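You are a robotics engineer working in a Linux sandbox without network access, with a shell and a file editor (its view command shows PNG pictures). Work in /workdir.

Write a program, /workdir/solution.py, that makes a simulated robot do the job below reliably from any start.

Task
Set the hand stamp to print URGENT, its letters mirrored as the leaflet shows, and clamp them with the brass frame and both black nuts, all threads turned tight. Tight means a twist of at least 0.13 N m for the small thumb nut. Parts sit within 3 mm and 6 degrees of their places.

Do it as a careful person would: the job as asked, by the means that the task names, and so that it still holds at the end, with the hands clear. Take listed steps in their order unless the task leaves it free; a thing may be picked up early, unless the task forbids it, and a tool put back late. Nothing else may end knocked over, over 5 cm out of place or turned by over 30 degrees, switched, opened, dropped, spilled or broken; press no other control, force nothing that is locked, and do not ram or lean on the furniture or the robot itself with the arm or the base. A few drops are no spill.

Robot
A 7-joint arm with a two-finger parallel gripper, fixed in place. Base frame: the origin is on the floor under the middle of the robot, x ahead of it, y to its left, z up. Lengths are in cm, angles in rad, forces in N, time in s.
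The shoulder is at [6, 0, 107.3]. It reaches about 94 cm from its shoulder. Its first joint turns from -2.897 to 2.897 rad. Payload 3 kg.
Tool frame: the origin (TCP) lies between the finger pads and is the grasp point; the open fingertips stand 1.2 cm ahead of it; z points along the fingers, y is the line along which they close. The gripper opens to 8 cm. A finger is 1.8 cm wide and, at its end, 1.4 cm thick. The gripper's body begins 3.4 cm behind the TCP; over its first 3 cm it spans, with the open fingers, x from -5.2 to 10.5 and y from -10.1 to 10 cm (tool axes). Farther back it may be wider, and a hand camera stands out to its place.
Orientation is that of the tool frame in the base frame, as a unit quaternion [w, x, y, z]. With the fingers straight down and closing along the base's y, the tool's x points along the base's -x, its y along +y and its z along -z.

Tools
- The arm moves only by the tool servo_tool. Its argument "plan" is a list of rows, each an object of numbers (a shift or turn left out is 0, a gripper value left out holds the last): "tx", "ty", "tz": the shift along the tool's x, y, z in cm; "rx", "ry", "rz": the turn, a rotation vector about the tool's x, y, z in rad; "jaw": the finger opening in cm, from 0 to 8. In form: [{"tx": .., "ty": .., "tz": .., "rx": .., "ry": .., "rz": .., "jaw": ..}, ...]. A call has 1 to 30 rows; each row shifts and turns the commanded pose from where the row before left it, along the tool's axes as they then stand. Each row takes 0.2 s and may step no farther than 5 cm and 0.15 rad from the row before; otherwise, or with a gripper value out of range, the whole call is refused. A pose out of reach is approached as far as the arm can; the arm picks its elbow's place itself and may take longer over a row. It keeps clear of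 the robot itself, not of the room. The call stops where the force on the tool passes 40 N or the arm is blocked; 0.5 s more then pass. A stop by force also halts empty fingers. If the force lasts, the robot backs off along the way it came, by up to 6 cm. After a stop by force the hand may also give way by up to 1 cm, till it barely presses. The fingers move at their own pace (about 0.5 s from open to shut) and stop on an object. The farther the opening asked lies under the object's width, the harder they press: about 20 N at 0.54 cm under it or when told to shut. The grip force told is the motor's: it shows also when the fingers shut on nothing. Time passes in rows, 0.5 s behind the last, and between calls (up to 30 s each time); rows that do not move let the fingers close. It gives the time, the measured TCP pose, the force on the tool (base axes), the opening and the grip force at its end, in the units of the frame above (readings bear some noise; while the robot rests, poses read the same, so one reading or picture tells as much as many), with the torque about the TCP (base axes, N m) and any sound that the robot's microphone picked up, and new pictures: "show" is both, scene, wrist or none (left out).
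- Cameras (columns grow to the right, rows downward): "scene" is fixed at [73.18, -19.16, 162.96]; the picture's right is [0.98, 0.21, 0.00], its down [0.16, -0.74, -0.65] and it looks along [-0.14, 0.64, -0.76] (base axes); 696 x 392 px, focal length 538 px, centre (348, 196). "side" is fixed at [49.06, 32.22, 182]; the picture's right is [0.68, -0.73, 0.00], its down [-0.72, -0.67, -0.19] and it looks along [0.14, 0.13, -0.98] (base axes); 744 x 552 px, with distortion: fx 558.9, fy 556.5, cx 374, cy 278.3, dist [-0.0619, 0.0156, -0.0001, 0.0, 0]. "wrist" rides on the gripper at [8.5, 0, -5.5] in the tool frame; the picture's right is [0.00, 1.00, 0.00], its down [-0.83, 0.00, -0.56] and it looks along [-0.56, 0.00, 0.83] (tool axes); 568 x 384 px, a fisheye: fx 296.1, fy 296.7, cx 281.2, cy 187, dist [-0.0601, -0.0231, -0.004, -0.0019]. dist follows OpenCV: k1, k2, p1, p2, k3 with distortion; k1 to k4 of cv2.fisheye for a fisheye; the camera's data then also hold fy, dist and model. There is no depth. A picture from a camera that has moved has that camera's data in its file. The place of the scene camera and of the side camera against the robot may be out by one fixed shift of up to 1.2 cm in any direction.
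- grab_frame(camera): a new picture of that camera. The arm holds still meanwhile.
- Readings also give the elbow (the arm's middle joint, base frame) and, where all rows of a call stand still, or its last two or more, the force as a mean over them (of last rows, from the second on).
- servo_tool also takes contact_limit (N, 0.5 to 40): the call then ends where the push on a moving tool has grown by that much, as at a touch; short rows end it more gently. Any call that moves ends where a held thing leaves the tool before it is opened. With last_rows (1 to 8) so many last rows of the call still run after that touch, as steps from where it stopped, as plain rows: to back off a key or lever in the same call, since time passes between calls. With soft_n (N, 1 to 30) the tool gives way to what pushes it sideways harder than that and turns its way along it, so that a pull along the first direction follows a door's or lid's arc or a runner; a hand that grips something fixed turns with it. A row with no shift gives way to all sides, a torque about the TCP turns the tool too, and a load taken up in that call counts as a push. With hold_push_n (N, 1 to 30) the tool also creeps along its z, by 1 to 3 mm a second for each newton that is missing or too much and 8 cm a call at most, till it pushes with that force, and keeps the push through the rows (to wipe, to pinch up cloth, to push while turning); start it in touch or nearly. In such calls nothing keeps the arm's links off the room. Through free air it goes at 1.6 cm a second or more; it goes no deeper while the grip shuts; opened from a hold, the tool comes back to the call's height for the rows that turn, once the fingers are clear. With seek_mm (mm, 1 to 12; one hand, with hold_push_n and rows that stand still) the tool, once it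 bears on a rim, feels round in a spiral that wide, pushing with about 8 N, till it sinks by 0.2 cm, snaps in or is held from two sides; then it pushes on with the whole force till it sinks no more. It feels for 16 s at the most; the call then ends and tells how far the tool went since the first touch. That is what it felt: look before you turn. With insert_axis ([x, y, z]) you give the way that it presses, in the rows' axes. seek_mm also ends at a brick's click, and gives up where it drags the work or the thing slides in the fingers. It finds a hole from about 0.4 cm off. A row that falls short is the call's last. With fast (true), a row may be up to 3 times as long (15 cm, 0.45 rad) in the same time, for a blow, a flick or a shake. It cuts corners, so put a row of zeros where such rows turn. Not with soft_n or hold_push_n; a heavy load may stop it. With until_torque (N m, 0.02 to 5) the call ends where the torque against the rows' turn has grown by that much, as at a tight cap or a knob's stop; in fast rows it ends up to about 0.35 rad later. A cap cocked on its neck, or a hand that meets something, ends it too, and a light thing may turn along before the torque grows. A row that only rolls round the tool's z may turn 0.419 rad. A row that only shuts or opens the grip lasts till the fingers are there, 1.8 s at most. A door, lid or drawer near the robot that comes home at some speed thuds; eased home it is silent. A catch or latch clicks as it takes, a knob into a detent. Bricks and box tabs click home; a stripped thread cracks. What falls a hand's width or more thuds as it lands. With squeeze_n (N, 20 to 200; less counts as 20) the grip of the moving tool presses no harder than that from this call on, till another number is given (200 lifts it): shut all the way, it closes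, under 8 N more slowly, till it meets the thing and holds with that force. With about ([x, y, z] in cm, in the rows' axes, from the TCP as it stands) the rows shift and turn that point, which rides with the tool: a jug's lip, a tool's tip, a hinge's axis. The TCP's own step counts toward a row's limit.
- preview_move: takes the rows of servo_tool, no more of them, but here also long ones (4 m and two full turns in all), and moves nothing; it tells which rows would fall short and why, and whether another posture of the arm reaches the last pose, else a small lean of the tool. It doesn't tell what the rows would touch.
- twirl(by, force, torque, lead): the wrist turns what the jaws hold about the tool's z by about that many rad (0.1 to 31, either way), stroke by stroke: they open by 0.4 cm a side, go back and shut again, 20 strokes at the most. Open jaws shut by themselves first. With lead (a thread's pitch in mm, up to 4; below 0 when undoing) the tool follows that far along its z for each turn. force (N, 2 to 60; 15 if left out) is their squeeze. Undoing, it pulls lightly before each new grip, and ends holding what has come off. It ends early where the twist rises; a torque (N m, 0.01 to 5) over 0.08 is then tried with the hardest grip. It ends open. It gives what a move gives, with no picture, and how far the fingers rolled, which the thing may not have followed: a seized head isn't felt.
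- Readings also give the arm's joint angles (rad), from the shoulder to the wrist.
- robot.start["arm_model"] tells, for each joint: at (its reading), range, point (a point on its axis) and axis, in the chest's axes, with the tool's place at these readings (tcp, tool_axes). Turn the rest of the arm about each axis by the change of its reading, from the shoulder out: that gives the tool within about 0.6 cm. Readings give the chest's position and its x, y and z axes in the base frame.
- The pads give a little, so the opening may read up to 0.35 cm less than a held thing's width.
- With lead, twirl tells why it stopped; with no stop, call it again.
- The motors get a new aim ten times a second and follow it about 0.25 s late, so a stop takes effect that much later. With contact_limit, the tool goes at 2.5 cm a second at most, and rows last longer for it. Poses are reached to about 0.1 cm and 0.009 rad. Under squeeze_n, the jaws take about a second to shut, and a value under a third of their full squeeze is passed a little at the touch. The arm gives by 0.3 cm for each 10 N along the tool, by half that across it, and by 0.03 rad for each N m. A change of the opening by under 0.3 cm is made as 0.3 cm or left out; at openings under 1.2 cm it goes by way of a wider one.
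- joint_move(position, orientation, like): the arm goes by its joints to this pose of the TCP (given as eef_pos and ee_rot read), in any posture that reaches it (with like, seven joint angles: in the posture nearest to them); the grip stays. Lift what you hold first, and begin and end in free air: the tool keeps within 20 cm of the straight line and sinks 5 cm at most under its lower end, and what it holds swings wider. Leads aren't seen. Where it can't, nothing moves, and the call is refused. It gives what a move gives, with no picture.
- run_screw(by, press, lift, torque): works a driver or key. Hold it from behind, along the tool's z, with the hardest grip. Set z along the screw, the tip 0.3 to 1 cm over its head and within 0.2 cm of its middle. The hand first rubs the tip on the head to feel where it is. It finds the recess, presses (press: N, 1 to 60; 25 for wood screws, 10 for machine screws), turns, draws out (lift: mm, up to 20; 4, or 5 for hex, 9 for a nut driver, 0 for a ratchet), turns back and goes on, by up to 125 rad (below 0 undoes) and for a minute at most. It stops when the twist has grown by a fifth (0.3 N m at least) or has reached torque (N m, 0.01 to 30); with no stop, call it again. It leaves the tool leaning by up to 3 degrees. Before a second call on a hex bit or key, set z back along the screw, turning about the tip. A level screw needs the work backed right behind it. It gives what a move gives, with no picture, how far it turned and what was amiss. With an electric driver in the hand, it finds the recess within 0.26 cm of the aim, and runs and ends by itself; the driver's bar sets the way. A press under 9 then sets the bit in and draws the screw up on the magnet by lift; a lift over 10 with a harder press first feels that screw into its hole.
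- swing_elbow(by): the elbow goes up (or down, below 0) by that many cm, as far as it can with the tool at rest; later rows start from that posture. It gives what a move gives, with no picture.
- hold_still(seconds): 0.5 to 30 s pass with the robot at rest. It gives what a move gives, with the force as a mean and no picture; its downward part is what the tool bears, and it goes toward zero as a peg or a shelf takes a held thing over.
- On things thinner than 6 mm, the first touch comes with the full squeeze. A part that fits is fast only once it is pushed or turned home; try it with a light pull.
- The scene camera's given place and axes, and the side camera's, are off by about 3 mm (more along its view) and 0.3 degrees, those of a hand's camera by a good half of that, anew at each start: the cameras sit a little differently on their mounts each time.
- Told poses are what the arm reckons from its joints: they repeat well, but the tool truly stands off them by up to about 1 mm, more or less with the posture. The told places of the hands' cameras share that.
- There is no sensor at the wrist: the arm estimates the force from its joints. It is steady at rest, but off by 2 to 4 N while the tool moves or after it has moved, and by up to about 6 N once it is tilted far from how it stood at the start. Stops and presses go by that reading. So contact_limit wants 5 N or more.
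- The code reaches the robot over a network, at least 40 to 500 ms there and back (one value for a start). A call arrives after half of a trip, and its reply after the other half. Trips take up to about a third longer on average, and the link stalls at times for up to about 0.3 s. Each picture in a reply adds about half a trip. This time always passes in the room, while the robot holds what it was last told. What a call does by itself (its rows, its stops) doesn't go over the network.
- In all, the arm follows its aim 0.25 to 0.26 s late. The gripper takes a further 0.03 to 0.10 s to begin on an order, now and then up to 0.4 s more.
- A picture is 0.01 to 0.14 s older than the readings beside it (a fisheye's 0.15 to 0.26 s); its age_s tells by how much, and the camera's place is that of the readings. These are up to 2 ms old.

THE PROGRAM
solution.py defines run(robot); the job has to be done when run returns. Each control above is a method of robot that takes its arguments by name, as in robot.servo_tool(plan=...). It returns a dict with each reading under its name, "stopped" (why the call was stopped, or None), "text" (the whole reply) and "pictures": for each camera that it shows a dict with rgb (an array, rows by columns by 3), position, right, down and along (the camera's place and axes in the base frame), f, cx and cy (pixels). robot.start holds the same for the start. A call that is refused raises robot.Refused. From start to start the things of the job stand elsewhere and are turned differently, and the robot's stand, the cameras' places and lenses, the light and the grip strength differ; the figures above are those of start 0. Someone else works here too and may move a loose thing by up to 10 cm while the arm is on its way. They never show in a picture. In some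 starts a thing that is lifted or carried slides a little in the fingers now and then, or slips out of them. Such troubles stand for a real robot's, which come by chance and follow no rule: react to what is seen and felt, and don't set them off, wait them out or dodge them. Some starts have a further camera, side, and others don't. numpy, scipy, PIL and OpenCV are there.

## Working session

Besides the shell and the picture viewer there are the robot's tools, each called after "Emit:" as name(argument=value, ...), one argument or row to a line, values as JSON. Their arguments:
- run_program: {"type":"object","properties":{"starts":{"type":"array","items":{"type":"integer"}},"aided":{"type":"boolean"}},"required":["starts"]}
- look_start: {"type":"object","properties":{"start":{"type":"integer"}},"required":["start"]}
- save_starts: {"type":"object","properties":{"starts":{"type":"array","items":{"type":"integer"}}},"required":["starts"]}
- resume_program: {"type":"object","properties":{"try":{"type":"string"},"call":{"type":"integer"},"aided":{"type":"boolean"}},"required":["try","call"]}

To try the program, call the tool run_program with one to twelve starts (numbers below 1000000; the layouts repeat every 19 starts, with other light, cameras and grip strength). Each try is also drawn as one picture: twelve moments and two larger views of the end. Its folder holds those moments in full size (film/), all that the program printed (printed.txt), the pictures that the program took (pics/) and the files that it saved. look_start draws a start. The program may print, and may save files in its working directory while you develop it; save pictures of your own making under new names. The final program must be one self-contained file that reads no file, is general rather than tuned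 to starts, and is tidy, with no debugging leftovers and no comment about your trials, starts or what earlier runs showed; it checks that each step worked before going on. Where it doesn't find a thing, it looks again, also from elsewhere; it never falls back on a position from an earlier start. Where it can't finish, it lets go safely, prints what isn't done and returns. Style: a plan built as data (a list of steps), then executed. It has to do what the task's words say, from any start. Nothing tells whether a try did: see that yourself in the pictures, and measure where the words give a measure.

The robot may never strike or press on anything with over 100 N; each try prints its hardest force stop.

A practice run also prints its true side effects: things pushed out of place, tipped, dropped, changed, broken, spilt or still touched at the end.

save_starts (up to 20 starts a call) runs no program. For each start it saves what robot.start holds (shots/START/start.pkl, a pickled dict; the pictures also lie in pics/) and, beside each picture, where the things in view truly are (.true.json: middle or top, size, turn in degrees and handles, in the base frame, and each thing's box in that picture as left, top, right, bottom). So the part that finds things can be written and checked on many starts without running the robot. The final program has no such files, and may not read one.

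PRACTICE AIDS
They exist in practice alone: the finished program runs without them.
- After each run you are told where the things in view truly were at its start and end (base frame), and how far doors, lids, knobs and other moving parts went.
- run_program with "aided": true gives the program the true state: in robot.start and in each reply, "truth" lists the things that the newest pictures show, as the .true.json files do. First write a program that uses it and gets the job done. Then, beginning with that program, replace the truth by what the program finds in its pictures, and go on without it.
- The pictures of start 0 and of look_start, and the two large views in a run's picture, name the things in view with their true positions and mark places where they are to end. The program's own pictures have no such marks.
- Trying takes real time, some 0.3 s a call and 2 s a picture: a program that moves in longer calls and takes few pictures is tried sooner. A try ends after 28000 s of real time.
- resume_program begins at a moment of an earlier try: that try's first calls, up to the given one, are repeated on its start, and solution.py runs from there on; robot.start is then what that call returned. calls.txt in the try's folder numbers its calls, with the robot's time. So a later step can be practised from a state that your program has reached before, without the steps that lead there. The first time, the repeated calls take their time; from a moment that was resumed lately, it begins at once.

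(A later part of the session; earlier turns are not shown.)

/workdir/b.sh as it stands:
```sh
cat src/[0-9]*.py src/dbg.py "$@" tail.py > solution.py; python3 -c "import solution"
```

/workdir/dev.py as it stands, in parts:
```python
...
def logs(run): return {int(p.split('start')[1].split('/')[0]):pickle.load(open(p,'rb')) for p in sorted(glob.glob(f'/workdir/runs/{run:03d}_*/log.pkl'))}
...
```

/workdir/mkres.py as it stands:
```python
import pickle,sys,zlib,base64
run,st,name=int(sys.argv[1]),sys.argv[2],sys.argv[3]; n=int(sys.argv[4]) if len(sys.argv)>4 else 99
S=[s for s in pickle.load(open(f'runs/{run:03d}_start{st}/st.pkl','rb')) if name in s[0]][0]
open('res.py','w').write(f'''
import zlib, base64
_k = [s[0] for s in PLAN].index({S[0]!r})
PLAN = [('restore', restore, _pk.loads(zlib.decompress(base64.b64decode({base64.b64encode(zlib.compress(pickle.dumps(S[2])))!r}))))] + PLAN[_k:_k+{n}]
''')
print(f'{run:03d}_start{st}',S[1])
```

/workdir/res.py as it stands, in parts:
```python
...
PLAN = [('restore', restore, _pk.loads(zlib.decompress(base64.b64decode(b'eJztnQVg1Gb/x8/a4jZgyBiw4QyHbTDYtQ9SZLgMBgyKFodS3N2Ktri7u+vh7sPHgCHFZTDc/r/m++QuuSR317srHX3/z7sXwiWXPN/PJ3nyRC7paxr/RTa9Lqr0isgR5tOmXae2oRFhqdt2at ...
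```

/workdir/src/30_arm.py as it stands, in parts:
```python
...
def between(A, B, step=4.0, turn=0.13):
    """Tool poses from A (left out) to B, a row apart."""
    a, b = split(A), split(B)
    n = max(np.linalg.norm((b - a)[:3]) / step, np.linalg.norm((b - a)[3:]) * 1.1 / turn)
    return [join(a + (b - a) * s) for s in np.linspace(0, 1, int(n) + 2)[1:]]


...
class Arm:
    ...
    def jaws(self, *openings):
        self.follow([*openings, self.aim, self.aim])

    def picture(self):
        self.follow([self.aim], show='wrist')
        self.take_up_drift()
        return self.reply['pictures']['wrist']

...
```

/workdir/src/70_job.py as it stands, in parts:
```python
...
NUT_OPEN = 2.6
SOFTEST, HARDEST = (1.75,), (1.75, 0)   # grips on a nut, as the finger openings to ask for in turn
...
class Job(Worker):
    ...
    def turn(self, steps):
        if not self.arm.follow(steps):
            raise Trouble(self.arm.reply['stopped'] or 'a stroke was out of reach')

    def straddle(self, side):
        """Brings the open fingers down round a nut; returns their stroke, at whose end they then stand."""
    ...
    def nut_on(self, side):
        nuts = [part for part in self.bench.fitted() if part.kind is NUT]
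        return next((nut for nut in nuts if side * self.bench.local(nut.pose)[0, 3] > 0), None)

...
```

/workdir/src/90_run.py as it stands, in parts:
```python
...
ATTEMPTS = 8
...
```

Emit:
run_program(
  starts=[312,313,314,315,316,317,318,319,320,321,322,323],
  aided=true,
)

```text
start 312: the program ran to its end; ended at 848 s after 400 calls; force stops 0; side effects: none; picture: runs/086_start312/film.png
truly, at the start (base frame, cm): letter u block middle [53.9, 43.7, 75.2], turned 175.0 degrees; letter r block middle [41.4, 59.4, 75.2], turned -66.0 degrees; letter g block middle [50.2, 53.3, 75.2], turned -66.0 degrees; letter e block middle [58.9, 22.6, 75.2], turned 7.0 degrees; letter n block middle [38.0, 35.0, 75.2], turned -168.0 degrees; letter t block middle [51.6, 38.3, 75.2], turned 130.0 degrees; brass frame middle [61.5, 31.6, 75.6], turned -24.0 degrees; small thumb nut middle [49.3, 41.4, 74.5], turned 27.0 degrees; small thumb nut middle [43.7, 38.3, 74.5], turned 129.0 degrees; letter f block middle [37.3, 45.4, 75.2], turned -39.0 degrees; letter c block middle [46.7, 46.6, 75.2], turned -49.0 degrees
truly, at the end (base frame, cm): letter u block middle [65.2, 47.1, 82.6], turned -45.0 degrees; letter r block middle [64.0, 48.4, 82.6], turned -45.0 degrees; letter g block middle [62.7, 49.7, 82.6], turned -45.0 degrees; letter e block middle [61.5, 50.9, 82.6], turned -45.0 degrees; letter n block middle [60.3, 52.1, 82.6], turned 135.0 degrees; letter t block middle [59.0, 53.4, 82.6], turned -46.0 degrees; brass frame middle [62.1, 50.3, 82.4], turned -46.0 degrees; small thumb nut middle [56.6, 55.9, 83.1], turned -12.0 degrees; small thumb nut middle [67.8, 44.5, 83.1], turned 90.0 degrees; stamp holder middle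 [62.2, 50.2, 79.5], turned -45.0 degrees; stamp leaflet middle [72.0, 64.5, 87.3], turned -39.0 degrees; letter c block middle [46.7, 46.6, 75.2], turned -49.0 degrees; frame rest middle [61.5, 31.6, 74.7], turned -24.0 degrees; letter f block middle [37.3, 45.4, 75.2], turned -39.0 degrees; sender label middle [85.2, 27.5, 80.5], turned 45.0 degrees; green seal middle [88.8, 23.1, 80.6], turned -45.0 degrees
truly, parts that move: white carton right wall turns from 90 (shut) to 0 (open) degrees: 2 at the start, 2 to 2 on the way, 2 at the end
The nut stands still in the hardest grip and bears 0.35 N m.
The nut stands still in the hardest grip and bears 0.41 N m.
The stamp is set to URGENT and clamped.
t 848.3 calls 370 cpu 13

start 313: the program ran to its end; ended at 939 s after 397 calls; force stops 0; side effects: none; picture: runs/086_start313/film.png
truly, at the start (base frame, cm): letter u block middle [62.6, 40.9, 75.2], turned -56.0 degrees; letter r block middle [52.9, 26.4, 75.2], turned 55.0 degrees; letter g block middle [37.7, 35.6, 75.2], turned -57.0 degrees; letter e block middle [47.5, 35.7, 75.2], turned -74.0 degrees; letter n block middle [44.2, 30.9, 75.2], turned 170.0 degrees; letter t block middle [59.4, 18.7, 75.2], turned -145.0 degrees; brass frame middle [66.8, 28.4, 75.6], turned -40.0 degrees; small thumb nut middle [63.5, 22.9, 74.5], turned 78.0 degrees; small thumb nut middle [67.7, 19.2, 74.5], turned 34.0 degrees; letter f block middle [40.9, 41.9, 75.2], turned -39.0 degrees
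truly, at the end (base frame, cm): letter u block middle [68.8, 43.5, 82.6], turned -44.0 degrees; letter r block middle [67.6, 44.8, 82.6], turned -45.0 degrees; letter g block middle [66.3, 46.1, 82.6], turned -45.0 degrees; letter e block middle [65.1, 47.3, 82.6], turned -45.0 degrees; letter n block middle [63.9, 48.5, 82.6], turned 135.0 degrees; letter t block middle [62.6, 49.8, 82.6], turned -45.0 degrees; brass frame middle [65.7, 46.7, 82.4], turned -46.0 degrees; small thumb nut middle [60.1, 52.4, 83.1], turned 33.0 degrees; small thumb nut middle [71.4, 41.0, 83.1], turned -26.0 degrees; stamp holder middle [65.7, 46.7, 79.5], turned -45.0 degrees; stamp leaflet middle [78.4, 59.0, 87.3], turned -52.0 degrees; letter c block middle [50.3, 43.1, 75.2], turned -49.0 degrees; frame rest middle [66.8, 28.4, 74.7], turned -40.0 degrees; letter f block middle [40.9, 41.9, 75.2], turned -39.0 degrees; sender label middle [88.7, 24.0, 80.5], turned 45.0 degrees; green seal middle [92.4, 19.6, 80.6], turned -45.0 degrees
The nut stands still in the hardest grip and bears 0.29 N m.
The nut stands still in the hardest grip and bears 0.32 N m.
The stamp is set to URGENT and clamped.
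t 938.8 calls 364 cpu 13

start 314: the program ran to its end; ended at 1300 s after 566 calls; force stops 0; side effects: none; picture: runs/086_start314/film.png
truly, at the start (base frame, cm): letter u block middle [64.3, 51.6, 75.2], turned 1.0 degrees; letter r block middle [66.3, 30.4, 75.2], turned 49.0 degrees; letter g block middle [71.3, 41.7, 75.2], turned -172.0 degrees; letter e block middle [59.0, 39.8, 75.2], turned -99.0 degrees; letter n block middle [62.5, 35.6, 75.2], turned 172.0 degrees; letter t block middle [55.6, 34.5, 75.2], turned 115.0 degrees; brass frame middle [78.6, 25.0, 75.6], turned -72.0 degrees; small thumb nut middle [68.1, 36.6, 74.5], turned 134.0 degrees; small thumb nut middle [69.7, 17.6, 74.5], turned 29.0 degrees
truly, at the end (base frame, cm): letter u block middle [83.0, 43.6, 82.6], turned -45.0 degrees; letter r block middle [81.8, 44.8, 82.6], turned -45.0 degrees; letter g block middle [80.5, 46.1, 82.6], turned -45.0 degrees; letter e block middle [79.3, 47.3, 82.6], turned -45.0 degrees; letter n block middle [78.0, 48.6, 82.6], turned -45.0 degrees; letter t block middle [76.8, 49.9, 82.6], turned -45.0 degrees; brass frame middle [79.9, 46.7, 82.4], turned -46.0 degrees; small thumb nut middle [74.3, 52.3, 83.1], turned 106.0 degrees; small thumb nut middle [85.6, 41.0, 83.1], turned -1.0 degrees; stamp holder middle [80.0, 46.7, 79.5], turned -45.0 degrees; letter c block middle [64.4, 43.1, 75.2], turned -49.0 degrees; letter f block middle [55.0, 41.9, 75.2], turned -39.0 degrees; stamp leaflet middle [92.3, 63.7, 87.3], turned -56.0 degrees; frame rest middle [78.6, 25.0, 74.7], turned -72.0 degrees; red tape gun middle [47.7, 66.7, 76.9], turned 55.0 degrees; sender label middle [102.9, 24.0, 80.5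], turned 45.0 degrees
truly, parts that move: white carton right wall turns from 90 (shut) to 0 (open) degrees: 2 at the start, 2 to 2 on the way, 2 at the end; white carton right bottom flap turns from 90 (shut) to 0 (open) degrees: -0 at the start, -0 to -0 on the way, -0 at the end
set the letter U: stopped in row 3: the held thing left the tool; the commanded pose is now the measured one
The nut stands still in the hardest grip and bears 0.16 N m.
The nut stands still in the hardest grip and bears 0.14 N m.
The stamp is set to URGENT and clamped.
t 1300.1 calls 532 cpu 13

start 315: the program ran to its end; ended at 850 s after 407 calls; force stops 0; side effects: none; picture: runs/086_start315/film.png
truly, at the start (base frame, cm): letter u block middle [50.4, 16.3, 75.2], turned 124.0 degrees; letter r block middle [49.8, 41.1, 75.2], turned 80.0 degrees; letter g block middle [59.9, 2.3, 75.2], turned -99.0 degrees; letter e block middle [39.0, 41.4, 75.2], turned 108.0 degrees; letter n block middle [39.9, 18.0, 75.2], turned -120.0 degrees; letter t block middle [62.9, 5.5, 75.2], turned 95.0 degrees; brass frame middle [56.5, 21.3, 75.6], turned -59.0 degrees; small thumb nut middle [46.9, 18.3, 74.5], turned -58.0 degrees; small thumb nut middle [62.2, 26.5, 74.5], turned -47.0 degrees; postcard middle [76.4, -2.8, 75.4], turned -45.0 degrees; frame rest middle [56.5, 21.3, 74.7], turned -59.0 degrees
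truly, at the end (base frame, cm): letter u block middle [65.3, 32.9, 82.6], turned -45.0 degrees; letter r block middle [64.1, 34.1, 82.6], turned -45.0 degrees; letter g block middle [62.8, 35.4, 82.6], turned -45.0 degrees; letter e block middle [61.7, 36.6, 82.6], turned -45.0 degrees; letter n block middle [60.4, 37.9, 82.6], turned -45.0 degrees; letter t block middle [59.2, 39.2, 82.6], turned -45.0 degrees; brass frame middle [62.3, 35.9, 82.4], turned -45.0 degrees; small thumb nut middle [67.9, 30.3, 83.1], turned -71.0 degrees; small thumb nut middle [56.6, 41.7, 83.1], turned -92.0 degrees; stamp holder middle [62.3, 36.0, 79.5], turned -45.0 degrees; stamp leaflet middle [75.8, 49.6, 87.3], turned -59.0 degrees; letter c block middle [46.7, 32.5, 75.2], turned -49.0 degrees; frame rest middle [56.5, 21.3, 74.7], turned -59.0 degrees; letter f block middle [37.3, 31.3, 75.2], turned -39.0 degrees; red tape gun middle [30.1, 56.1, 76.9], turned 55.0 degrees; sender label middle [85.2, 13.4, 80.5], turned 45.0 degrees
truly, parts that move: white carton right wall turns from 90 (shut) to 0 (open) degrees: 2 at the start, 2 to 2 on the way, 2 at the end; white carton right bottom flap turns from 90 (shut) to 0 (open) degrees: -0 at the start, -0 to -0 on the way, -0 at the end; white carton back wall turns from 90 (shut) to 0 (open) degrees: 178 at the start, 178 to 178 on the way, 178 at the end
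The nut stands still in the hardest grip and bears 0.25 N m.
The nut stands still in the hardest grip and bears 0.22 N m.
The stamp is set to URGENT and clamped.
t 849.9 calls 378 cpu 15

start 316: the program ran to its end; ended at 788 s after 411 calls; force stops 0; side effects: none; picture: runs/086_start316/film.png
truly, at the start (base frame, cm): letter u block middle [61.6, 31.4, 75.2], turned -162.0 degrees; letter r block middle [44.7, 33.4, 75.2], turned 27.0 degrees; letter g block middle [56.3, 34.2, 75.2], turned 151.0 degrees; letter e block middle [50.0, 41.2, 75.2], turned -14.0 degrees; letter n block middle [28.2, 45.9, 75.2], turned -122.0 degrees; letter t block middle [40.2, 31.5, 75.2], turned -32.0 degrees; brass frame middle [56.7, 25.5, 75.6], turned -45.0 degrees; small thumb nut middle [40.4, 38.7, 74.5], turned 101.0 degrees; small thumb nut middle [47.1, 58.5, 74.5], turned -119.0 degrees; letter f block middle [33.8, 41.9, 75.2], turned -39.0 degrees; red tape gun middle [26.5, 66.7, 76.9], turned 55.0 degrees; letter c block middle [43.2, 43.1, 75.2], turned -49.0 degrees; white carton right bottom flap middle [3.5, 75.7, 74.4], turned to -0.0 degrees (shut 90.0, open 0.0)
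truly, at the end (base frame, cm): letter u block middle [61.8, 43.6, 82.6], turned -45.0 degrees; letter r block middle [60.6, 44.9, 82.6], turned -45.0 degrees; letter g block middle [59.3, 46.2, 82.6], turned -45.0 degrees; letter e block middle [58.1, 47.4, 82.6], turned -45.0 degrees; letter n block middle [56.9, 48.6, 82.6], turned -45.0 degrees; letter t block middle [55.6, 49.9, 82.6], turned -46.0 degrees; brass frame middle [58.8, 46.7, 82.4], turned -45.0 degrees; small thumb nut middle [64.3, 41.1, 83.1], turned 61.0 degrees; small thumb nut middle [53.0, 52.4, 83.1], turned -157.0 degrees; stamp holder middle [58.7, 46.7, 79.5], turned -45.0 degrees; letter c block middle [43.2, 43.1, 75.2], turned -49.0 degrees; stamp leaflet middle [74.2, 64.3, 87.3], turned -37.0 degrees; frame rest middle [56.7, 25.5, 74.7], turned -45.0 degrees; letter f block middle [33.8, 41.9, 75.2], turned -39.0 degrees; sender label middle [81.7, 24.0, 80.5], turned 45.0 degrees; green seal middle [85.3, 19.6, 80.6], turned -45.0 degrees
truly, parts that move: white carton right bottom flap turns from 90 (shut) to 0 (open) degrees: -0 at the start, -0 to -0 on the way, -0 at the end; white carton right wall turns from 90 (shut) to 0 (open) degrees: 2 at the start, 2 to 2 on the way, 2 at the end; white carton right top flap turns from 90 (shut) to 0 (open) degrees: -0 at the start, -0 to -0 on the way, -0 at the end
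The nut stands still in the hardest grip and bears 0.38 N m.
The nut stands still in the hardest grip and bears 0.37 N m.
The stamp is set to URGENT and clamped.
t 787.9 calls 381 cpu 11

start 317: the program ran to its end; ended at 1048 s after 453 calls; force stops 0; side effects: none; picture: runs/086_start317/film.png
truly, at the start (base frame, cm): letter u block middle [58.5, 42.0, 75.2], turned 32.0 degrees; letter r block middle [82.2, 25.0, 75.2], turned 113.0 degrees; letter g block middle [64.8, 33.2, 75.2], turned 82.0 degrees; letter e block middle [53.3, 46.6, 75.2], turned 83.0 degrees; letter n block middle [48.0, 29.0, 75.2], turned -25.0 degrees; letter t block middle [60.1, 49.0, 75.2], turned -2.0 degrees; brass frame middle [73.2, 21.6, 75.6], turned -45.0 degrees; small thumb nut middle [57.3, 21.2, 74.5], turned 52.0 degrees; small thumb nut middle [72.1, 11.3, 74.5], turned -80.0 degrees
truly, at the end (base frame, cm): letter u block middle [76.0, 36.4, 82.6], turned -45.0 degrees; letter r block middle [74.8, 37.7, 82.6], turned -45.0 degrees; letter g block middle [73.5, 39.0, 82.6], turned -45.0 degrees; letter e block middle [72.3, 40.2, 82.6], turned -45.0 degrees; letter n block middle [71.1, 41.4, 82.6], turned -45.0 degrees; letter t block middle [69.8, 42.7, 82.6], turned -45.0 degrees; brass frame middle [72.9, 39.5, 82.4], turned -46.0 degrees; small thumb nut middle [67.2, 45.3, 83.1], turned 12.0 degrees; small thumb nut middle [78.5, 33.9, 83.1], turned -62.0 degrees; stamp holder middle [72.9, 39.6, 79.5], turned -45.0 degrees; stamp leaflet middle [85.5, 48.7, 87.3], turned -47.0 degrees; letter c block middle [57.3, 36.0, 75.2], turned -49.0 degrees; frame rest middle [73.2, 21.6, 74.7], turned -45.0 degrees; letter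 f block middle [47.9, 34.8, 75.2], turned -39.0 degrees; sender label middle [95.8, 16.9, 80.5], turned 45.0 degrees; green seal middle [99.5, 12.5, 80.6], turned -45.0 degrees
truly, parts that move: white carton right top flap turns from 90 (shut) to 0 (open) degrees: -0 at the start, -0 to -0 on the way, -0 at the end; white carton right bottom flap turns from 90 (shut) to 0 (open) degrees: -0 at the start, -0 to -0 on the way, -0 at the end; white carton right wall turns from 90 (shut) to 0 (open) degrees: 2 at the start, 2 to 2 on the way, 2 at the end
The nut stands still in the hardest grip and bears 0.22 N m.
The nut stands still in the hardest grip and bears 0.15 N m.
The stamp is set to URGENT and clamped.
t 1047.8 calls 421 cpu 14

start 318: the program ran to its end; ended at 904 s after 420 calls; force stops 0; side effects: none; picture: runs/086_start318/film.png
truly, at the start (base frame, cm): letter u block middle [40.2, 49.4, 75.2], turned -45.0 degrees; letter r block middle [48.9, 55.3, 75.2], turned 110.0 degrees; letter g block middle [53.8, 46.2, 75.2], turned 75.0 degrees; letter e block middle [58.4, 22.7, 75.2], turned -180.0 degrees; letter n block middle [57.1, 61.0, 75.2], turned 104.0 degrees; letter t block middle [46.5, 45.8, 75.2], turned -80.0 degrees; brass frame middle [67.2, 26.8, 75.6], turned -49.0 degrees; small thumb nut middle [48.1, 31.0, 74.5], turned -11.0 degrees; small thumb nut middle [67.2, 12.7, 74.5], turned 39.0 degrees; letter f block middle [44.4, 38.3, 75.2], turned -39.0 degrees; letter c block middle [53.8, 39.5, 75.2], turned -49.0 degrees; red tape gun middle [37.1, 63.1, 76.9], turned 55.0 degrees; stamp holder middle [69.3, 43.1, 79.5], turned -45.0 degrees; frame rest middle [67.2, 26.8, 74.7], turned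 -49.0 degrees
truly, at the end (base frame, cm): letter u block middle [72.4, 40.1, 82.6], turned -45.0 degrees; letter r block middle [71.2, 41.3, 82.6], turned -45.0 degrees; letter g block middle [69.9, 42.6, 82.6], turned -45.0 degrees; letter e block middle [68.7, 43.8, 82.6], turned -45.0 degrees; letter n block middle [67.5, 45.0, 82.6], turned 135.0 degrees; letter t block middle [66.2, 46.3, 82.6], turned -45.0 degrees; brass frame middle [69.4, 43.2, 82.4], turned -45.0 degrees; small thumb nut middle [63.7, 48.8, 83.1], turned -38.0 degrees; small thumb nut middle [75.0, 37.5, 83.1], turned 41.0 degrees; stamp holder middle [69.3, 43.2, 79.5], turned -45.0 degrees; frame rest middle [67.2, 26.8, 74.7], turned -49.0 degrees; letter c block middle [53.8, 39.5, 75.2], turned -49.0 degrees; stamp leaflet middle [79.5, 65.8, 87.3], turned -36.0 degrees; letter f block middle [44.4, 38.3, 75.2], turned -39.0 degrees; sender label middle [92.3, 20.4, 80.5], turned 45.0 degrees; green seal middle [95.9, 16.0, 80.6], turned -45.0 degrees
truly, parts that move: white carton right bottom flap turns from 90 (shut) to 0 (open) degrees: -0 at the start, -0 to -0 on the way, -0 at the end; white carton right wall turns from 90 (shut) to 0 (open) degrees: 2 at the start, 2 to 2 on the way, 2 at the end; white carton right top flap turns from 90 (shut) to 0 (open) degrees: -0 at the start, -0 to -0 on the way, -0 at the end
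set the letter E: stopped in row 29: the held thing left the tool; the commanded pose is now the measured one
set the letter N: stopped in row 22: the held thing left the tool; the commanded pose is now the measured one
set the letter T: stopped in row 17: the held thing left the tool; the commanded pose is now the measured one
The nut stands still in the hardest grip and bears 0.17 N m.
The nut stands still in the hardest grip and bears 0.21 N m.
The stamp is set to URGENT and clamped.
t 903.9 calls 380 cpu 15

start 319: the program ran to its end; ended at 1025 s after 452 calls; force stops 0; side effects: none; picture: runs/086_start319/film.png
truly, at the start (base frame, cm): letter u block middle [41.9, 50.9, 75.2], turned -51.0 degrees; letter r block middle [55.9, 39.4, 75.2], turned -116.0 degrees; letter g block middle [44.3, 44.0, 75.2], turned 84.0 degrees; letter e block middle [47.3, 47.7, 75.2], turned -15.0 degrees; letter n block middle [57.5, 11.4, 75.2], turned 89.0 degrees; letter t block middle [32.7, 42.0, 75.2], turned -69.0 degrees; brass frame middle [55.1, 24.1, 75.6], turned -46.0 degrees; small thumb nut middle [69.0, 21.0, 74.5], turned -1.0 degrees; small thumb nut middle [44.7, 31.2, 74.5], turned -121.0 degrees; frame rest middle [55.1, 24.1, 74.7], turned -46.0 degrees; postcard middle [76.4, 4.2, 75.4], turned -45.0 degrees; sender label middle [85.2, 20.4, 80.5], turned 45.0 degrees; green seal middle [88.8, 16.0, 80.6], turned -45.0 degrees; letter c block middle [46.7, 39.5, 75.2], turned -49.0 degrees; stamp holder middle [62.2, 43.1, 79.5], turned -45.0 degrees
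truly, at the end (base frame, cm): letter u block middle [65.3, 40.0, 82.6], turned -45.0 degrees; letter r block middle [64.1, 41.2, 82.6], turned -45.0 degrees; letter g block middle [62.8, 42.5, 82.6], turned -45.0 degrees; letter e block middle [61.6, 43.7, 82.6], turned -45.0 degrees; letter n block middle [60.4, 44.9, 82.6], turned 135.0 degrees; letter t block middle [59.1, 46.2, 82.6], turned -45.0 degrees; brass frame middle [62.2, 43.0, 82.4], turned -45.0 degrees; small thumb nut middle [56.6, 48.8, 83.1], turned -53.0 degrees; small thumb nut middle [67.8, 37.4, 83.1], turned -150.0 degrees; stamp holder middle [62.2, 43.1, 79.5], turned -45.0 degrees; stamp leaflet middle [71.8, 56.4, 87.3], turned -50.0 degrees; letter c block middle [46.4, 39.3, 75.2], turned -45.0 degrees; frame rest middle [55.1, 24.1, 74.7], turned -46.0 degrees; letter f block middle [37.3, 38.3, 75.2], turned -39.0 degrees; sender label middle [85.2, 20.4, 80.5], turned 45.0 degrees; green seal middle [88.8, 16.0, 80.6], turned -45.0 degrees
truly, parts that move: white carton right bottom flap turns from 90 (shut) to 0 (open) degrees: -0 at the start, -0 to -0 on the way, -0 at the end
set the letter T: stopped in row 10: the held thing left the tool; the commanded pose is now the measured one
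lay on the brass frame: stopped in row 16: the held thing left the tool; the commanded pose is now the measured one
lay on the brass frame: stopped in row 4: the held thing left the tool; the commanded pose is now the measured one
The nut stands still in the hardest grip and bears 0.31 N m.
The nut stands still in the hardest grip and bears 0.35 N m.
The stamp is set to URGENT and clamped.
t 1024.9 calls 410 cpu 18

start 320: the program ran to its end; ended at 828 s after 359 calls; force stops 0; side effects: none; picture: runs/086_start320/film.png
truly, at the start (base frame, cm): letter u block middle [41.7, 33.5, 75.2], turned 128.0 degrees; letter r block middle [45.2, 64.0, 75.2], turned -49.0 degrees; letter g block middle [53.8, 26.9, 75.2], turned 35.0 degrees; letter e block middle [53.4, 16.9, 75.2], turned 142.0 degrees; letter n block middle [41.8, 67.5, 75.2], turned 75.0 degrees; letter t block middle [35.1, 49.1, 75.2], turned -12.0 degrees; brass frame middle [54.7, 34.7, 75.6], turned -43.0 degrees; small thumb nut middle [45.3, 30.7, 74.5], turned 73.0 degrees; small thumb nut middle [46.0, 46.3, 74.5], turned 109.0 degrees; letter f block middle [30.3, 45.4, 75.2], turned -39.0 degrees
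truly, at the end (base frame, cm): letter u block middle [58.2, 47.0, 82.6], turned -45.0 degrees; letter r block middle [57.0, 48.3, 82.6], turned -45.0 degrees; letter g block middle [55.8, 49.6, 82.6], turned -45.0 degrees; letter e block middle [54.6, 50.8, 82.6], turned -45.0 degrees; letter n block middle [53.3, 52.0, 82.6], turned 135.0 degrees; letter t block middle [52.1, 53.3, 82.6], turned -45.0 degrees; brass frame middle [55.2, 50.1, 82.4], turned -45.0 degrees; small thumb nut middle [60.8, 44.5, 83.1], turned 40.0 degrees; small thumb nut middle [49.5, 55.9, 83.1], turned 78.0 degrees; stamp holder middle [55.2, 50.2, 79.5], turned -45.0 degrees; frame rest middle [54.7, 34.7, 74.7], turned -43.0 degrees; letter c block middle [39.7, 46.6, 75.2], turned -49.0 degrees; stamp leaflet middle [62.5, 75.2, 87.3], turned -43.0 degrees; letter f block middle [30.3, 45.4, 75.2], turned -39.0 degrees; sender label middle [78.1, 27.5, 80.5], turned 45.0 degrees; green seal middle [81.8, 23.1, 80.6], turned -45.0 degrees
truly, parts that move: white carton right top flap turns from 90 (shut) to 0 (open) degrees: -0 at the start, -0 to -0 on the way, -0 at the end; white carton right bottom flap turns from 90 (shut) to 0 (open) degrees: -0 at the start, -0 to -0 on the way, -0 at the end
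The nut stands still in the hardest grip and bears 0.20 N m.
The nut stands still in the hardest grip and bears 0.22 N m.
The stamp is set to URGENT and clamped.
t 828.1 calls 331 cpu 11

start 321: the program ran to its end; ended at 1891 s after 727 calls; force stops 0; side effects: none; picture: runs/086_start321/film.png
truly, at the start (base frame, cm): letter u block middle [53.2, 57.1, 75.2], turned -2.0 degrees; letter r block middle [57.1, 54.3, 75.2], turned -46.0 degrees; letter g block middle [59.9, 34.5, 75.2], turned 89.0 degrees; letter e block middle [75.6, 36.6, 75.2], turned 51.0 degrees; letter n block middle [67.3, 25.3, 75.2], turned -36.0 degrees; letter t block middle [53.9, 38.4, 75.2], turned -32.0 degrees; brass frame middle [73.0, 28.5, 75.6], turned -41.0 degrees; small thumb nut middle [66.4, 45.4, 74.5], turned 90.0 degrees; small thumb nut middle [72.1, 19.9, 74.5], turned -157.0 degrees; letter f block middle [51.5, 45.4, 75.2], turned -39.0 degrees; red tape gun middle [44.2, 70.2, 76.9], turned 55.0 degrees
truly, at the end (base frame, cm): letter u block middle [79.4, 47.1, 82.6], turned -45.0 degrees; letter r block middle [78.2, 48.3, 82.6], turned -45.0 degrees; letter g block middle [76.9, 49.6, 82.6], turned -45.0 degrees; letter e block middle [75.7, 50.8, 82.6], turned -45.0 degrees; letter n block middle [74.5, 52.1, 82.6], turned 135.0 degrees; letter t block middle [73.2, 53.3, 82.6], turned -45.0 degrees; brass frame middle [76.4, 50.1, 82.4], turned -45.0 degrees; small thumb nut middle [70.8, 55.9, 83.1], turned 91.0 degrees; small thumb nut middle [82.0, 44.5, 83.1], turned -173.0 degrees; stamp holder middle [76.4, 50.2, 79.5], turned -45.0 degrees; letter c block middle [60.9, 46.6, 75.2], turned -49.0 degrees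; stamp leaflet middle [88.7, 59.9, 87.3], turned -50.0 degrees; letter f block middle [51.5, 45.4, 75.2], turned -39.0 degrees; frame rest middle [73.0, 28.5, 74.7], turned -41.0 degrees; red tape gun middle [44.2, 70.2, 76.9], turned 55.0 degrees; sender label middle [99.3, 27.5, 80.5], turned 45.0 degrees
truly, parts that move: white carton right wall turns from 90 (shut) to 0 (open) degrees: 2 at the start, 2 to 2 on the way, 2 at the end; white carton right bottom flap turns from 90 (shut) to 0 (open) degrees: -0 at the start, -0 to -0 on the way, -0 at the end
set on the left nut: stopped in row 10: the held thing left the tool; the commanded pose is now the measured one
tighten the left nut: the nut turns back too freely
tighten the left nut: the nut turns back too freely
The nut stands still in the hardest grip and bears 0.14 N m.
The nut stands still in the hardest grip and bears 0.17 N m.
The stamp is set to URGENT and clamped.
t 1890.5 calls 691 cpu 13

start 322: the program ran to its end; ended at 901 s after 430 calls; force stops 0; side effects: none; picture: runs/086_start322/film.png
truly, at the start (base frame, cm): letter u block middle [44.3, 43.5, 75.2], turned 71.0 degrees; letter r block middle [57.2, 28.0, 75.2], turned 54.0 degrees; letter g block middle [31.7, 28.2, 75.2], turned -161.0 degrees; letter e block middle [51.5, 11.2, 75.2], turned 27.0 degrees; letter n block middle [31.6, 42.8, 75.2], turned -130.0 degrees; letter t block middle [63.1, 24.6, 75.2], turned -31.0 degrees; brass frame middle [57.4, 20.0, 75.6], turned -45.0 degrees; small thumb nut middle [50.7, 17.2, 74.5], turned -165.0 degrees; small thumb nut middle [38.3, 27.0, 74.5], turned 21.0 degrees; red tape gun middle [26.5, 59.6, 76.9], turned 55.0 degrees; letter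 f block middle [33.8, 34.8, 75.2], turned -39.0 degrees; letter c block middle [43.2, 36.0, 75.2], turned -49.0 degrees; stamp holder middle [58.7, 39.6, 79.5], turned -45.0 degrees
truly, at the end (base frame, cm): letter u block middle [61.8, 36.5, 82.6], turned -45.0 degrees; letter r block middle [60.6, 37.8, 82.6], turned -45.0 degrees; letter g block middle [59.3, 39.1, 82.6], turned -45.0 degrees; letter e block middle [58.1, 40.3, 82.6], turned -45.0 degrees; letter n block middle [56.9, 41.5, 82.6], turned -45.0 degrees; letter t block middle [55.6, 42.8, 82.6], turned -45.0 degrees; brass frame middle [58.8, 39.6, 82.4], turned -45.0 degrees; small thumb nut middle [53.0, 45.3, 83.1], turned 167.0 degrees; small thumb nut middle [64.3, 34.0, 83.1], turned -3.0 degrees; stamp holder middle [58.7, 39.7, 79.5], turned -45.0 degrees; stamp leaflet middle [71.8, 52.7, 87.3], turned -58.0 degrees; letter c block middle [43.2, 36.0, 75.2], turned -49.0 degrees; frame rest middle [57.4, 20.0, 74.7], turned -45.0 degrees; letter f block middle [33.8, 34.8, 75.2], turned -39.0 degrees; red tape gun middle [26.5, 59.6, 76.9], turned 55.0 degrees; sender label middle [81.7, 16.9, 80.5], turned 45.0 degrees
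truly, parts that move: white carton right bottom flap turns from 90 (shut) to 0 (open) degrees: -0 at the start, -0 to -0 on the way, -0 at the end; white carton right wall turns from 90 (shut) to 0 (open) degrees: 2 at the start, 2 to 2 on the way, 2 at the end
set the letter E: stopped in row 22: the held thing left the tool; the commanded pose is now the measured one
The nut stands still in the hardest grip and bears 0.18 N m.
The nut stands still in the hardest grip and bears 0.18 N m.
The stamp is set to URGENT and clamped.
t 900.6 calls 392 cpu 17

start 323: the program ran to its end; ended at 1332 s after 565 calls; force stops 0; side effects: none; picture: runs/086_start323/film.png
truly, at the start (base frame, cm): letter u block middle [65.1, 45.1, 75.2], turned 155.0 degrees; letter r block middle [45.9, 49.6, 75.2], turned 140.0 degrees; letter g block middle [55.5, 48.9, 75.2], turned 40.0 degrees; letter e block middle [63.8, 28.1, 75.2], turned 162.0 degrees; letter n block middle [59.7, 36.6, 75.2], turned 71.0 degrees; letter t block middle [67.2, 35.5, 75.2], turned -169.0 degrees; brass frame middle [79.7, 33.0, 75.6], turned -50.0 degrees; small thumb nut middle [72.3, 43.6, 74.5], turned 110.0 degrees; small thumb nut middle [68.0, 26.3, 74.5], turned 72.0 degrees
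truly, at the end (base frame, cm): letter u block middle [79.4, 47.1, 82.6], turned -45.0 degrees; letter r block middle [78.2, 48.4, 82.6], turned -45.0 degrees; letter g block middle [76.9, 49.6, 82.6], turned -45.0 degrees; letter e block middle [75.7, 50.9, 82.6], turned -45.0 degrees; letter n block middle [74.5, 52.1, 82.6], turned 135.0 degrees; letter t block middle [73.2, 53.4, 82.6], turned -45.0 degrees; brass frame middle [76.5, 50.1, 82.4], turned -45.0 degrees; small thumb nut middle [70.8, 55.9, 83.1], turned 69.0 degrees; small thumb nut middle [82.1, 44.5, 83.1], turned 33.0 degrees; stamp holder middle [76.4, 50.2, 79.5], turned -45.0 degrees; letter c block middle [60.9, 46.6, 75.2], turned -49.0 degrees; letter f block middle [51.5, 45.4, 75.2], turned -39.0 degrees; frame rest middle [79.7, 33.0, 74.7], turned -50.0 degrees; stamp leaflet middle [90.9, 71.1, 87.3], turned -53.0 degrees; red tape gun middle [44.2, 70.2, 76.9], turned 55.0 degrees; sender label middle [99.3, 27.5, 80.5], turned 45.0 degrees
truly, parts that move: white carton right bottom flap turns from 90 (shut) to 0 (open) degrees: -0 at the start, -0 to -0 on the way, -0 at the end; white carton back bottom flap turns from 90 (shut) to 0 (open) degrees: 0 at the start, 0 to 0 on the way, 0 at the end; white carton right wall turns from 90 (shut) to 0 (open) degrees: 2 at the start, 2 to 2 on the way, 2 at the end
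set the letter G: stopped in row 15: the held thing left the tool; the commanded pose is now the measured one
The nut stands still in the hardest grip and bears 0.31 N m.
The nut stands still in the hardest grip and bears 0.37 N m.
The stamp is set to URGENT and clamped.
t 1332.2 calls 527 cpu 17
```

```bash
cd /workdir && python3 chk.py 86 | grep -v "refit sh" | cut -c1-330; python3 chk.py 77 | grep -v "refit sh\|TROUBLE" | cut -c1-250
```

```text
== 312 (L8) t=848 grip=38.7
    163 set on the left nut stop stopped in row 14: the force on the tool changed by as much as was ask
    268 set on the right nut stop stopped in row 16: the force on the tool changed by as much as was ask
    right lean 0 past 40.0 z 83.1;    left lean 0 past 39.0 z 83.1;
     [('t', 0.36), ('U', -0.29), ('t', 0.27), ('t', 0.35), ('t', 0.42), ('t', 0.39), ('U', -0.18), ('t', 0.4), ('t', 0.39), ('t', 0.45)]
== 313 (L9) t=939 grip=42.9
    150 set on the left nut stop stopped in row 12: the force on the tool changed by as much as was ask
    260 set on the right nut stop stopped in row 13: the force on the tool changed by as much as was ask
    right lean 0 past 45.0 z 83.1;    left lean 0 past 44.0 z 83.1;
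     [('t', 0.35), ('U', -0.18), ('t', 0.27), ('t', 0.3), ('t', 0.31), ('t', 0.31), ('U', -0.2), ('t', 0.33), ('t', 0.35), ('t', 0.27)]
== 314 (L10) t=1300 grip=30.8
    21 set the letter U TROUBLE stopped in row 3: the held thing left the tool; the commanded pose is 
    197 set on the left nut stop stopped in row 16: the force on the tool changed by as much as was ask
    360 set on the right nut stop stopped in row 15: the force on the tool changed by as much as was ask
    JUMP letter u block 45 46 [ 77.300  38.700  85.500] [ 82.600  44.000  85.500] 2.3
    JUMP letter u block 52 53 [ 82.900  43.800  83.500] [ 82.900  43.600  82.600] 2.3
    JUMP letter e block 116 117 [ 78.900  47.700  83.700] [ 79.300  47.200  83.700] 2.4
    JUMP letter e block 122 123 [ 79.100  47.400  83.600] [ 79.100  47.400  82.600] 2.4
    JUMP letter t block 157 158 [ 76.300  50.300  83.400] [ 76.800  49.700  83.400] 2.6
    JUMP letter t block 162 163 [ 76.700  49.700  83.400] [ 76.800  49.800  82.600] 2.5
    right lean 55 past 30.0 z 83.1;    left lean 45 past 29.0 z 83.1;
     [('t', 0.14), ('U', -0.18), ('t', 0.33), ('t', 0.08), ('t', 0.07), ('t', 0.19), ('U', -0.22), ('t', 0.3), ('t', -0.12), ('t', 0.25)]
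== 315 (L11) t=850 grip=27.7
    167 set on the left nut stop stopped in row 16: the force on the tool changed by as much as was ask
    275 set on the right nut stop stopped in row 11: the force on the tool changed by as much as was ask
    282 set on the right nut stop stopped in row 10: the force on the tool changed by as much as was ask
    289 set on the right nut stop stopped in row 14: the force on the tool changed by as much as was ask
    right lean 0 past 29.0 z 83.1;    left lean 0 past 28.0 z 83.1;
     [('t', 0.18), ('U', -0.08), ('t', 0.25), ('t', 0.15), ('t', 0.35), ('t', 0.1), ('U', -0.13), ('t', 0.2), ('t', 0.16), ('t', 0.29)]
== 316 (L12) t=788 grip=40.8
    112 set the letter N stop stopped in row 9: the force on the tool changed by as much as was aske
    119 set the letter N stop stopped in row 7: the force on the tool changed by as much as was aske
    181 set on the left nut stop stopped in row 12: the force on the tool changed by as much as was ask
    284 set on the right nut stop stopped in row 14: the force on the tool changed by as much as was ask
    right lean 0 past 39.0 z 83.1;    left lean 0 past 39.0 z 83.1;
     [('t', 0.46), ('U', -0.26), ('t', 0.35), ('t', 0.39), ('t', 0.41), ('t', 0.27), ('U', -0.07), ('t', 0.43), ('t', 0.37), ('t', 0.3)]
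== 317 (L13) t=1048 grip=25.9
    171 set on the left nut stop stopped in row 10: the force on the tool changed by as much as was ask
    283 set on the right nut stop stopped in row 14: the force on the tool changed by as much as was ask
    right lean 45 past 26.0 z 83.1;    left lean 0 past 43.0 z 83.1;
     [('t', 0.23), ('U', -0.21), ('t', 0.18), ('t', 0.2), ('t', 0.27), ('t', 0.26), ('U', -0.07), ('t', 0.14), ('t', 0.14), ('t', 0.16)]
== 318 (L14) t=904 grip=21.6
    83 set the letter E TROUBLE stopped in row 29: the held thing left the tool; the commanded pose is
    114 set the letter N TROUBLE stopped in row 22: the held thing left the tool; the commanded pose is
    144 set the letter T TROUBLE stopped in row 17: the held thing left the tool; the commanded pose is
    196 set on the left nut stop stopped in row 14: the force on the tool changed by as much as was ask
    295 set on the right nut stop stopped in row 13: the force on the tool changed by as much as was ask
    right lean 0 past 28.0 z 83.1;    left lean 0 past 28.0 z 83.1;
     [('t', 0.31), ('U', -0.25), ('t', 0.13), ('t', 0.21), ('t', 0.18), ('t', 0.21), ('U', -0.13), ('t', 0.15), ('t', 0.16), ('t', 0.33)]
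== 319 (L15) t=1025 grip=32.1
    124 set the letter T TROUBLE stopped in row 10: the held thing left the tool; the commanded pose is
    155 lay on the brass frame TROUBLE stopped in row 16: the held thing left the tool; the commanded pose is
    168 lay on the brass frame TROUBLE stopped in row 4: the held thing left the tool; the commanded pose is 
    208 set on the left nut stop stopped in row 15: the force on the tool changed by as much as was ask
    317 set on the right nut stop stopped in row 14: the force on the tool changed by as much as was ask
    right lean 0 past 32.0 z 83.1;    left lean 0 past 32.0 z 83.1;
     [('t', 0.22), ('U', -0.42), ('t', 0.33), ('t', 0.39), ('t', 0.22), ('t', -0.09), ('U', -0.19), ('t', 0.2), ('t', 0.54), ('t', 0.31)]
== 320 (L16) t=828 grip=21.9
    153 set on the left nut stop stopped in row 14: the force on the tool changed by as much as was ask
    245 set on the right nut stop stopped in row 13: the force on the tool changed by as much as was ask
    right lean 0 past 32.0 z 83.1;    left lean 0 past 31.0 z 83.1;
     [('t', 0.21), ('U', -0.08), ('t', 0.08), ('t', 0.2), ('t', 0.32), ('t', 0.14), ('U', -0.28), ('t', 0.21), ('t', 0.24), ('t', 0.22)]
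== 321 (L17) t=1890 grip=22.6
    172 set on the left nut TROUBLE stopped in row 10: the held thing left the tool; the commanded pose is
    187 set on the left nut stop stopped in row 16: the force on the tool changed by as much as was ask
    330 tighten the left nut TROUBLE the nut turns back too freely
    403 tighten the left nut TROUBLE the nut turns back too freely
    533 set on the right nut stop stopped in row 16: the force on the tool changed by as much as was ask
    right lean 55 past 30.0 z 83.1;    left lean 45 past 22.0 z 83.1;
     [('t', 0.11), ('U', None), ('t', 0.19), ('U', None), ('t', None), ('t', 0.1), ('t', 0.16), ('t', 0.07), ('t', 0.09), ('t', 0.09), ('t', 0.24), ('t', None), ('t', 0.17), ('U', -0.12), ('t', 0.19), ('t', 0.18), ('t', 0.13)]
== 322 (L18) t=901 grip=22.7
    76 set the letter E TROUBLE stopped in row 22: the held thing left the tool; the commanded pose is
    107 set the letter E stop stopped in row 7: the force on the tool changed by as much as was aske
    195 set on the left nut stop stopped in row 12: the force on the tool changed by as much as was ask
    301 set on the right nut stop stopped in row 12: the force on the tool changed by as much as was ask
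    right lean 0 past 28.0 z 83.1;    left lean 0 past 25.0 z 83.1;
     [('t', 0.09), ('U', -0.16), ('t', 0.16), ('t', 0.03), ('t', 0.35), ('t', 0.15), ('U', -0.16), ('t', 0.21), ('t', 0.08), ('t', 0.24)]
== 323 (L0) t=1332 grip=34.7
    71 set the letter G TROUBLE stopped in row 15: the held thing left the tool; the commanded pose is
    89 set the letter G stop stopped in row 7: the force on the tool changed by as much as was aske
    199 set on the left nut stop stopped in row 16: the force on the tool changed by as much as was ask
    369 set on the right nut stop stopped in row 16: the force on the tool changed by as much as was ask
    JUMP letter n block 24 25 [ 59.700  36.600  75.200] [ 67.000  30.900  75.200] 8.4
    right lean 55 past 38.0 z 83.1;    left lean 45 past 41.0 z 83.1;
     [('t', 0.05), ('U', -0.23), ('t', 0.26), ('t', 0.22), ('t', 0.46), ('t', 0.37), ('U', -0.18), ('t', 0.21), ('t', 0.48), ('t', 0.41)]
== 226 (L17) t=1278 grip=37.8
    180 set on the left nut stop stopped in row 16: the force on the tool changed by as much as was ask
    355 set on the right nut stop stopped in row 16: the force on the tool changed by as much as was ask
    right lean 55 past 40.0 z 83.1;    left lean 45 past 33.0 z 83.1;
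     [('t', 0.42), ('U', -0.07), ('t', 0.2), ('t', 0.29), ('t', 0.28), ('t', -0.03), ('U', -0.19), ('t', 0.35), ('t', 0.18), ('t', 0.39)]
== 233 (L5) t=816 grip=22.6
    154 set on the left nut stop stopped in row 10: the force on the tool changed by as much as was ask
    161 set on the left nut stop stopped in row 11: the force on the tool changed by as much as was ask
    168 set on the left nut stop stopped in row 14: the force on the tool changed by as much as was ask
    274 set on the right nut stop stopped in row 12: the force on the tool changed by as much as was ask
    right lean 0 past 31.0 z 83.1;    left lean 0 past 31.0 z 83.1;
     [('t', 0.14), ('U', -0.17), ('t', 0.26), ('t', 0.25), ('t', 0.13), ('t', 0.2), ('U', -0.13), ('t', 0.25), ('t', 0.28), ('t', 0.26)]
== 234 (L6) t=805 grip=26.7
    138 set on the left nut stop stopped in row 15: the force on the tool changed by as much as was ask
    249 set on the right nut stop stopped in row 13: the force on the tool changed by as much as was ask
    right lean 0 past 35.0 z 83.1;    left lean 0 past 35.0 z 83.1;
     [('t', 0.26), ('U', -0.13), ('t', 0.3), ('t', 0.43), ('t', 0.26), ('t', 0.19), ('U', -0.19), ('t', 0.25), ('t', 0.18), ('t', 0.28)]
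== 235 (L7) t=885 grip=35.0
    180 set on the left nut stop stopped in row 13: the force on the tool changed by as much as was ask
    285 set on the right nut stop stopped in row 14: the force on the tool changed by as much as was ask
    right lean 0 past 45.0 z 83.1;    left lean 0 past 43.0 z 83.1;
     [('t', 0.37), ('U', -0.18), ('t', 0.29), ('t', 0.31), ('t', 0.41), ('t', 0.31), ('U', -0.21), ('t', 0.31), ('t', 0.34), ('t', 0.32)]
== 236 (L8) t=798 grip=38.8
    155 set on the left nut stop stopped in row 10: the force on the tool changed by as much as was ask
    162 set on the left nut stop stopped in row 10: the force on the tool changed by as much as was ask
    169 set on the left nut stop stopped in row 15: the force on the tool changed by as much as was ask
    273 set on the right nut stop stopped in row 10: the force on the tool changed by as much as was ask
    right lean 0 past 42.0 z 83.1;    left lean 0 past 39.0 z 83.1;
     [('t', 0.53), ('U', -0.21), ('t', 0.39), ('t', 0.4), ('t', 0.3), ('t', 0.4), ('U', -0.22), ('t', 0.43), ('t', 0.4), ('t', 0.41)]
== 237 (L9) t=847 grip=27.7
    181 set on the left nut stop stopped in row 15: the force on the tool changed by as much as was ask
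    289 set on the right nut stop stopped in row 9: the force on the tool changed by as much as was aske
    JUMP letter e block 72 73 [ 51.200  34.000  76.100] [ 49.900  32.700  75.200] 22.1
    right lean 0 past 34.0 z 83.1;    left lean 0 past 36.0 z 83.1;
     [('t', 0.29), ('U', -0.07), ('t', 0.15), ('t', 0.19), ('t', 0.19), ('t', 0.15), ('U', -0.13), ('t', 0.28), ('t', 0.29), ('t', 0.26)]
== 239 (L11) t=853 grip=41.7
    166 set on the left nut stop stopped in row 9: the force on the tool changed by as much as was aske
    276 set on the right nut stop stopped in row 14: the force on the tool changed by as much as was ask
    right lean 0 past 45.0 z 83.1;    left lean 0 past 45.0 z 83.1;
     [('t', 0.42), ('U', -0.15), ('t', 0.52), ('t', 0.41), ('t', 0.37), ('t', 0.41), ('U', -0.24), ('t', 0.43), ('t', 0.31), ('t', 0.37)]
== 240 (L12) t=841 grip=21.9
    162 set on the left nut stop stopped in row 13: the force on the tool changed by as much as was ask
    261 set on the right nut stop stopped in row 9: the force on the tool changed by as much as was aske
    268 set on the right nut stop stopped in row 15: the force on the tool changed by as much as was ask
    right lean 0 past 29.0 z 83.1;    left lean 0 past 29.0 z 83.1;
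     [('t', 0.23), ('U', -0.22), ('t', 0.38), ('t', 0.15), ('t', 0.24), ('t', 0.23), ('U', -0.32), ('t', 0.19), ('t', 0.17), ('t', 0.28)]
== 241 (L13) t=1075 grip=24.7
    196 set on the left nut stop stopped in row 13: the force on the tool changed by as much as was ask
    302 set on the right nut stop stopped in row 15: the force on the tool changed by as much as was ask
    right lean 45 past 31.0 z 83.1;    left lean 0 past 33.0 z 83.1;
     [('t', 0.26), ('U', -0.11), ('t', 0.22), ('t', 0.31), ('t', 0.26), ('t', 0.03), ('U', -0.04), ('t', 0.23), ('t', 0.28), ('t', 0.31)]
== 242 (L14) t=845 grip=42.7
    159 set on the left nut stop stopped in row 14: the force on the tool changed by as much as was ask
    276 set on the right nut stop stopped in row 14: the force on the tool changed by as much as was ask
    right lean 0 past 51.0 z 83.1;    left lean 0 past 50.0 z 83.1;
     [('t', 0.43), ('U', -0.29), ('t', 0.54), ('t', 0.47), ('t', 0.49), ('t', 0.37), ('U', -0.19), ('t', 0.46), ('t', 0.47), ('t', 0.51)]
== 243 (L15) t=819 grip=24.6
    157 set on the left nut stop stopped in row 8: the force on the tool changed by as much as was aske
    260 set on the right nut stop stopped in row 13: the force on the tool changed by as much as was ask
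    JUMP letter t block 109 110 [ 32.700  42.000  75.200] [ 42.000  41.500  75.200] 4.5
    right lean 0 past 29.0 z 83.1;    left lean 0 past 27.0 z 83.1;
     [('t', 0.23), ('U', -0.14), ('t', 0.23), ('t', 0.16), ('t', 0.16), ('t', 0.19), ('U', -0.04), ('t', 0.27), ('t', 0.23), ('t', 0.18)]
== 245 (L17) t=946 grip=43.7
    JUMP letter e block 103 104 [ 75.100  51.500  82.800] [ 74.300  52.300  82.100] 2.8

     []
```

```bash
cd /workdir && python3 mkres.py 86 316 "tighten the left" 0 && cat > /tmp/exp.py <<'EOF'

def probe(job):
    nut = job.nut_on(-1); stroke = job.straddle(-1); arm = job.arm
    def yaw():
        arm.picture()
        return [t['yaw'] for t in arm.reply['truth'] if 'nut' in t['name'] and t['centre'][2] > 80][0]
    fine = [T for A, B in zip(stroke, stroke[1:]) for T in between(A, B, turn=0.05)]
    out = []; high = 0; small = False
    for k in range(70):
        n = 3 if small else 9
        s = fine[-n - 1:]
        job.turn([*s[::-1], s[0], *HARDEST, *s[1:], s[-1]])
        a = arm.reply['ft_torque'][2]; arm.jaws(NUT_OPEN); a -= arm.reply['ft_torque'][2]
        y = yaw(); out.append((int((Y0 - y + 180) % 360 - 180), round(a, 2)))
        small = -35 < out[-1][0] < 60
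        high += a > 0.25
        if high > 9: break
    print(out)
PLAN.append(('probe', probe)); ATTEMPTS = 1
EOF
python3 - <<'EOF'
import sys; sys.path.insert(0,'/workdir')
from dev import *
L=logs(86)[316]
y=[th['yaw'] for t,q in L if t=='run the left nut down' and q.get('pictures') for th in q['truth'] if 'nut' in th['name'] and th['centre'][2]>80][0]
open('/workdir/exp.py','w').write(f'Y0={y}\n'+open('/tmp/exp.py').read()); print(y)
EOF
sh b.sh res.py exp.py
```

```text
086_start316 234
-118.0
```

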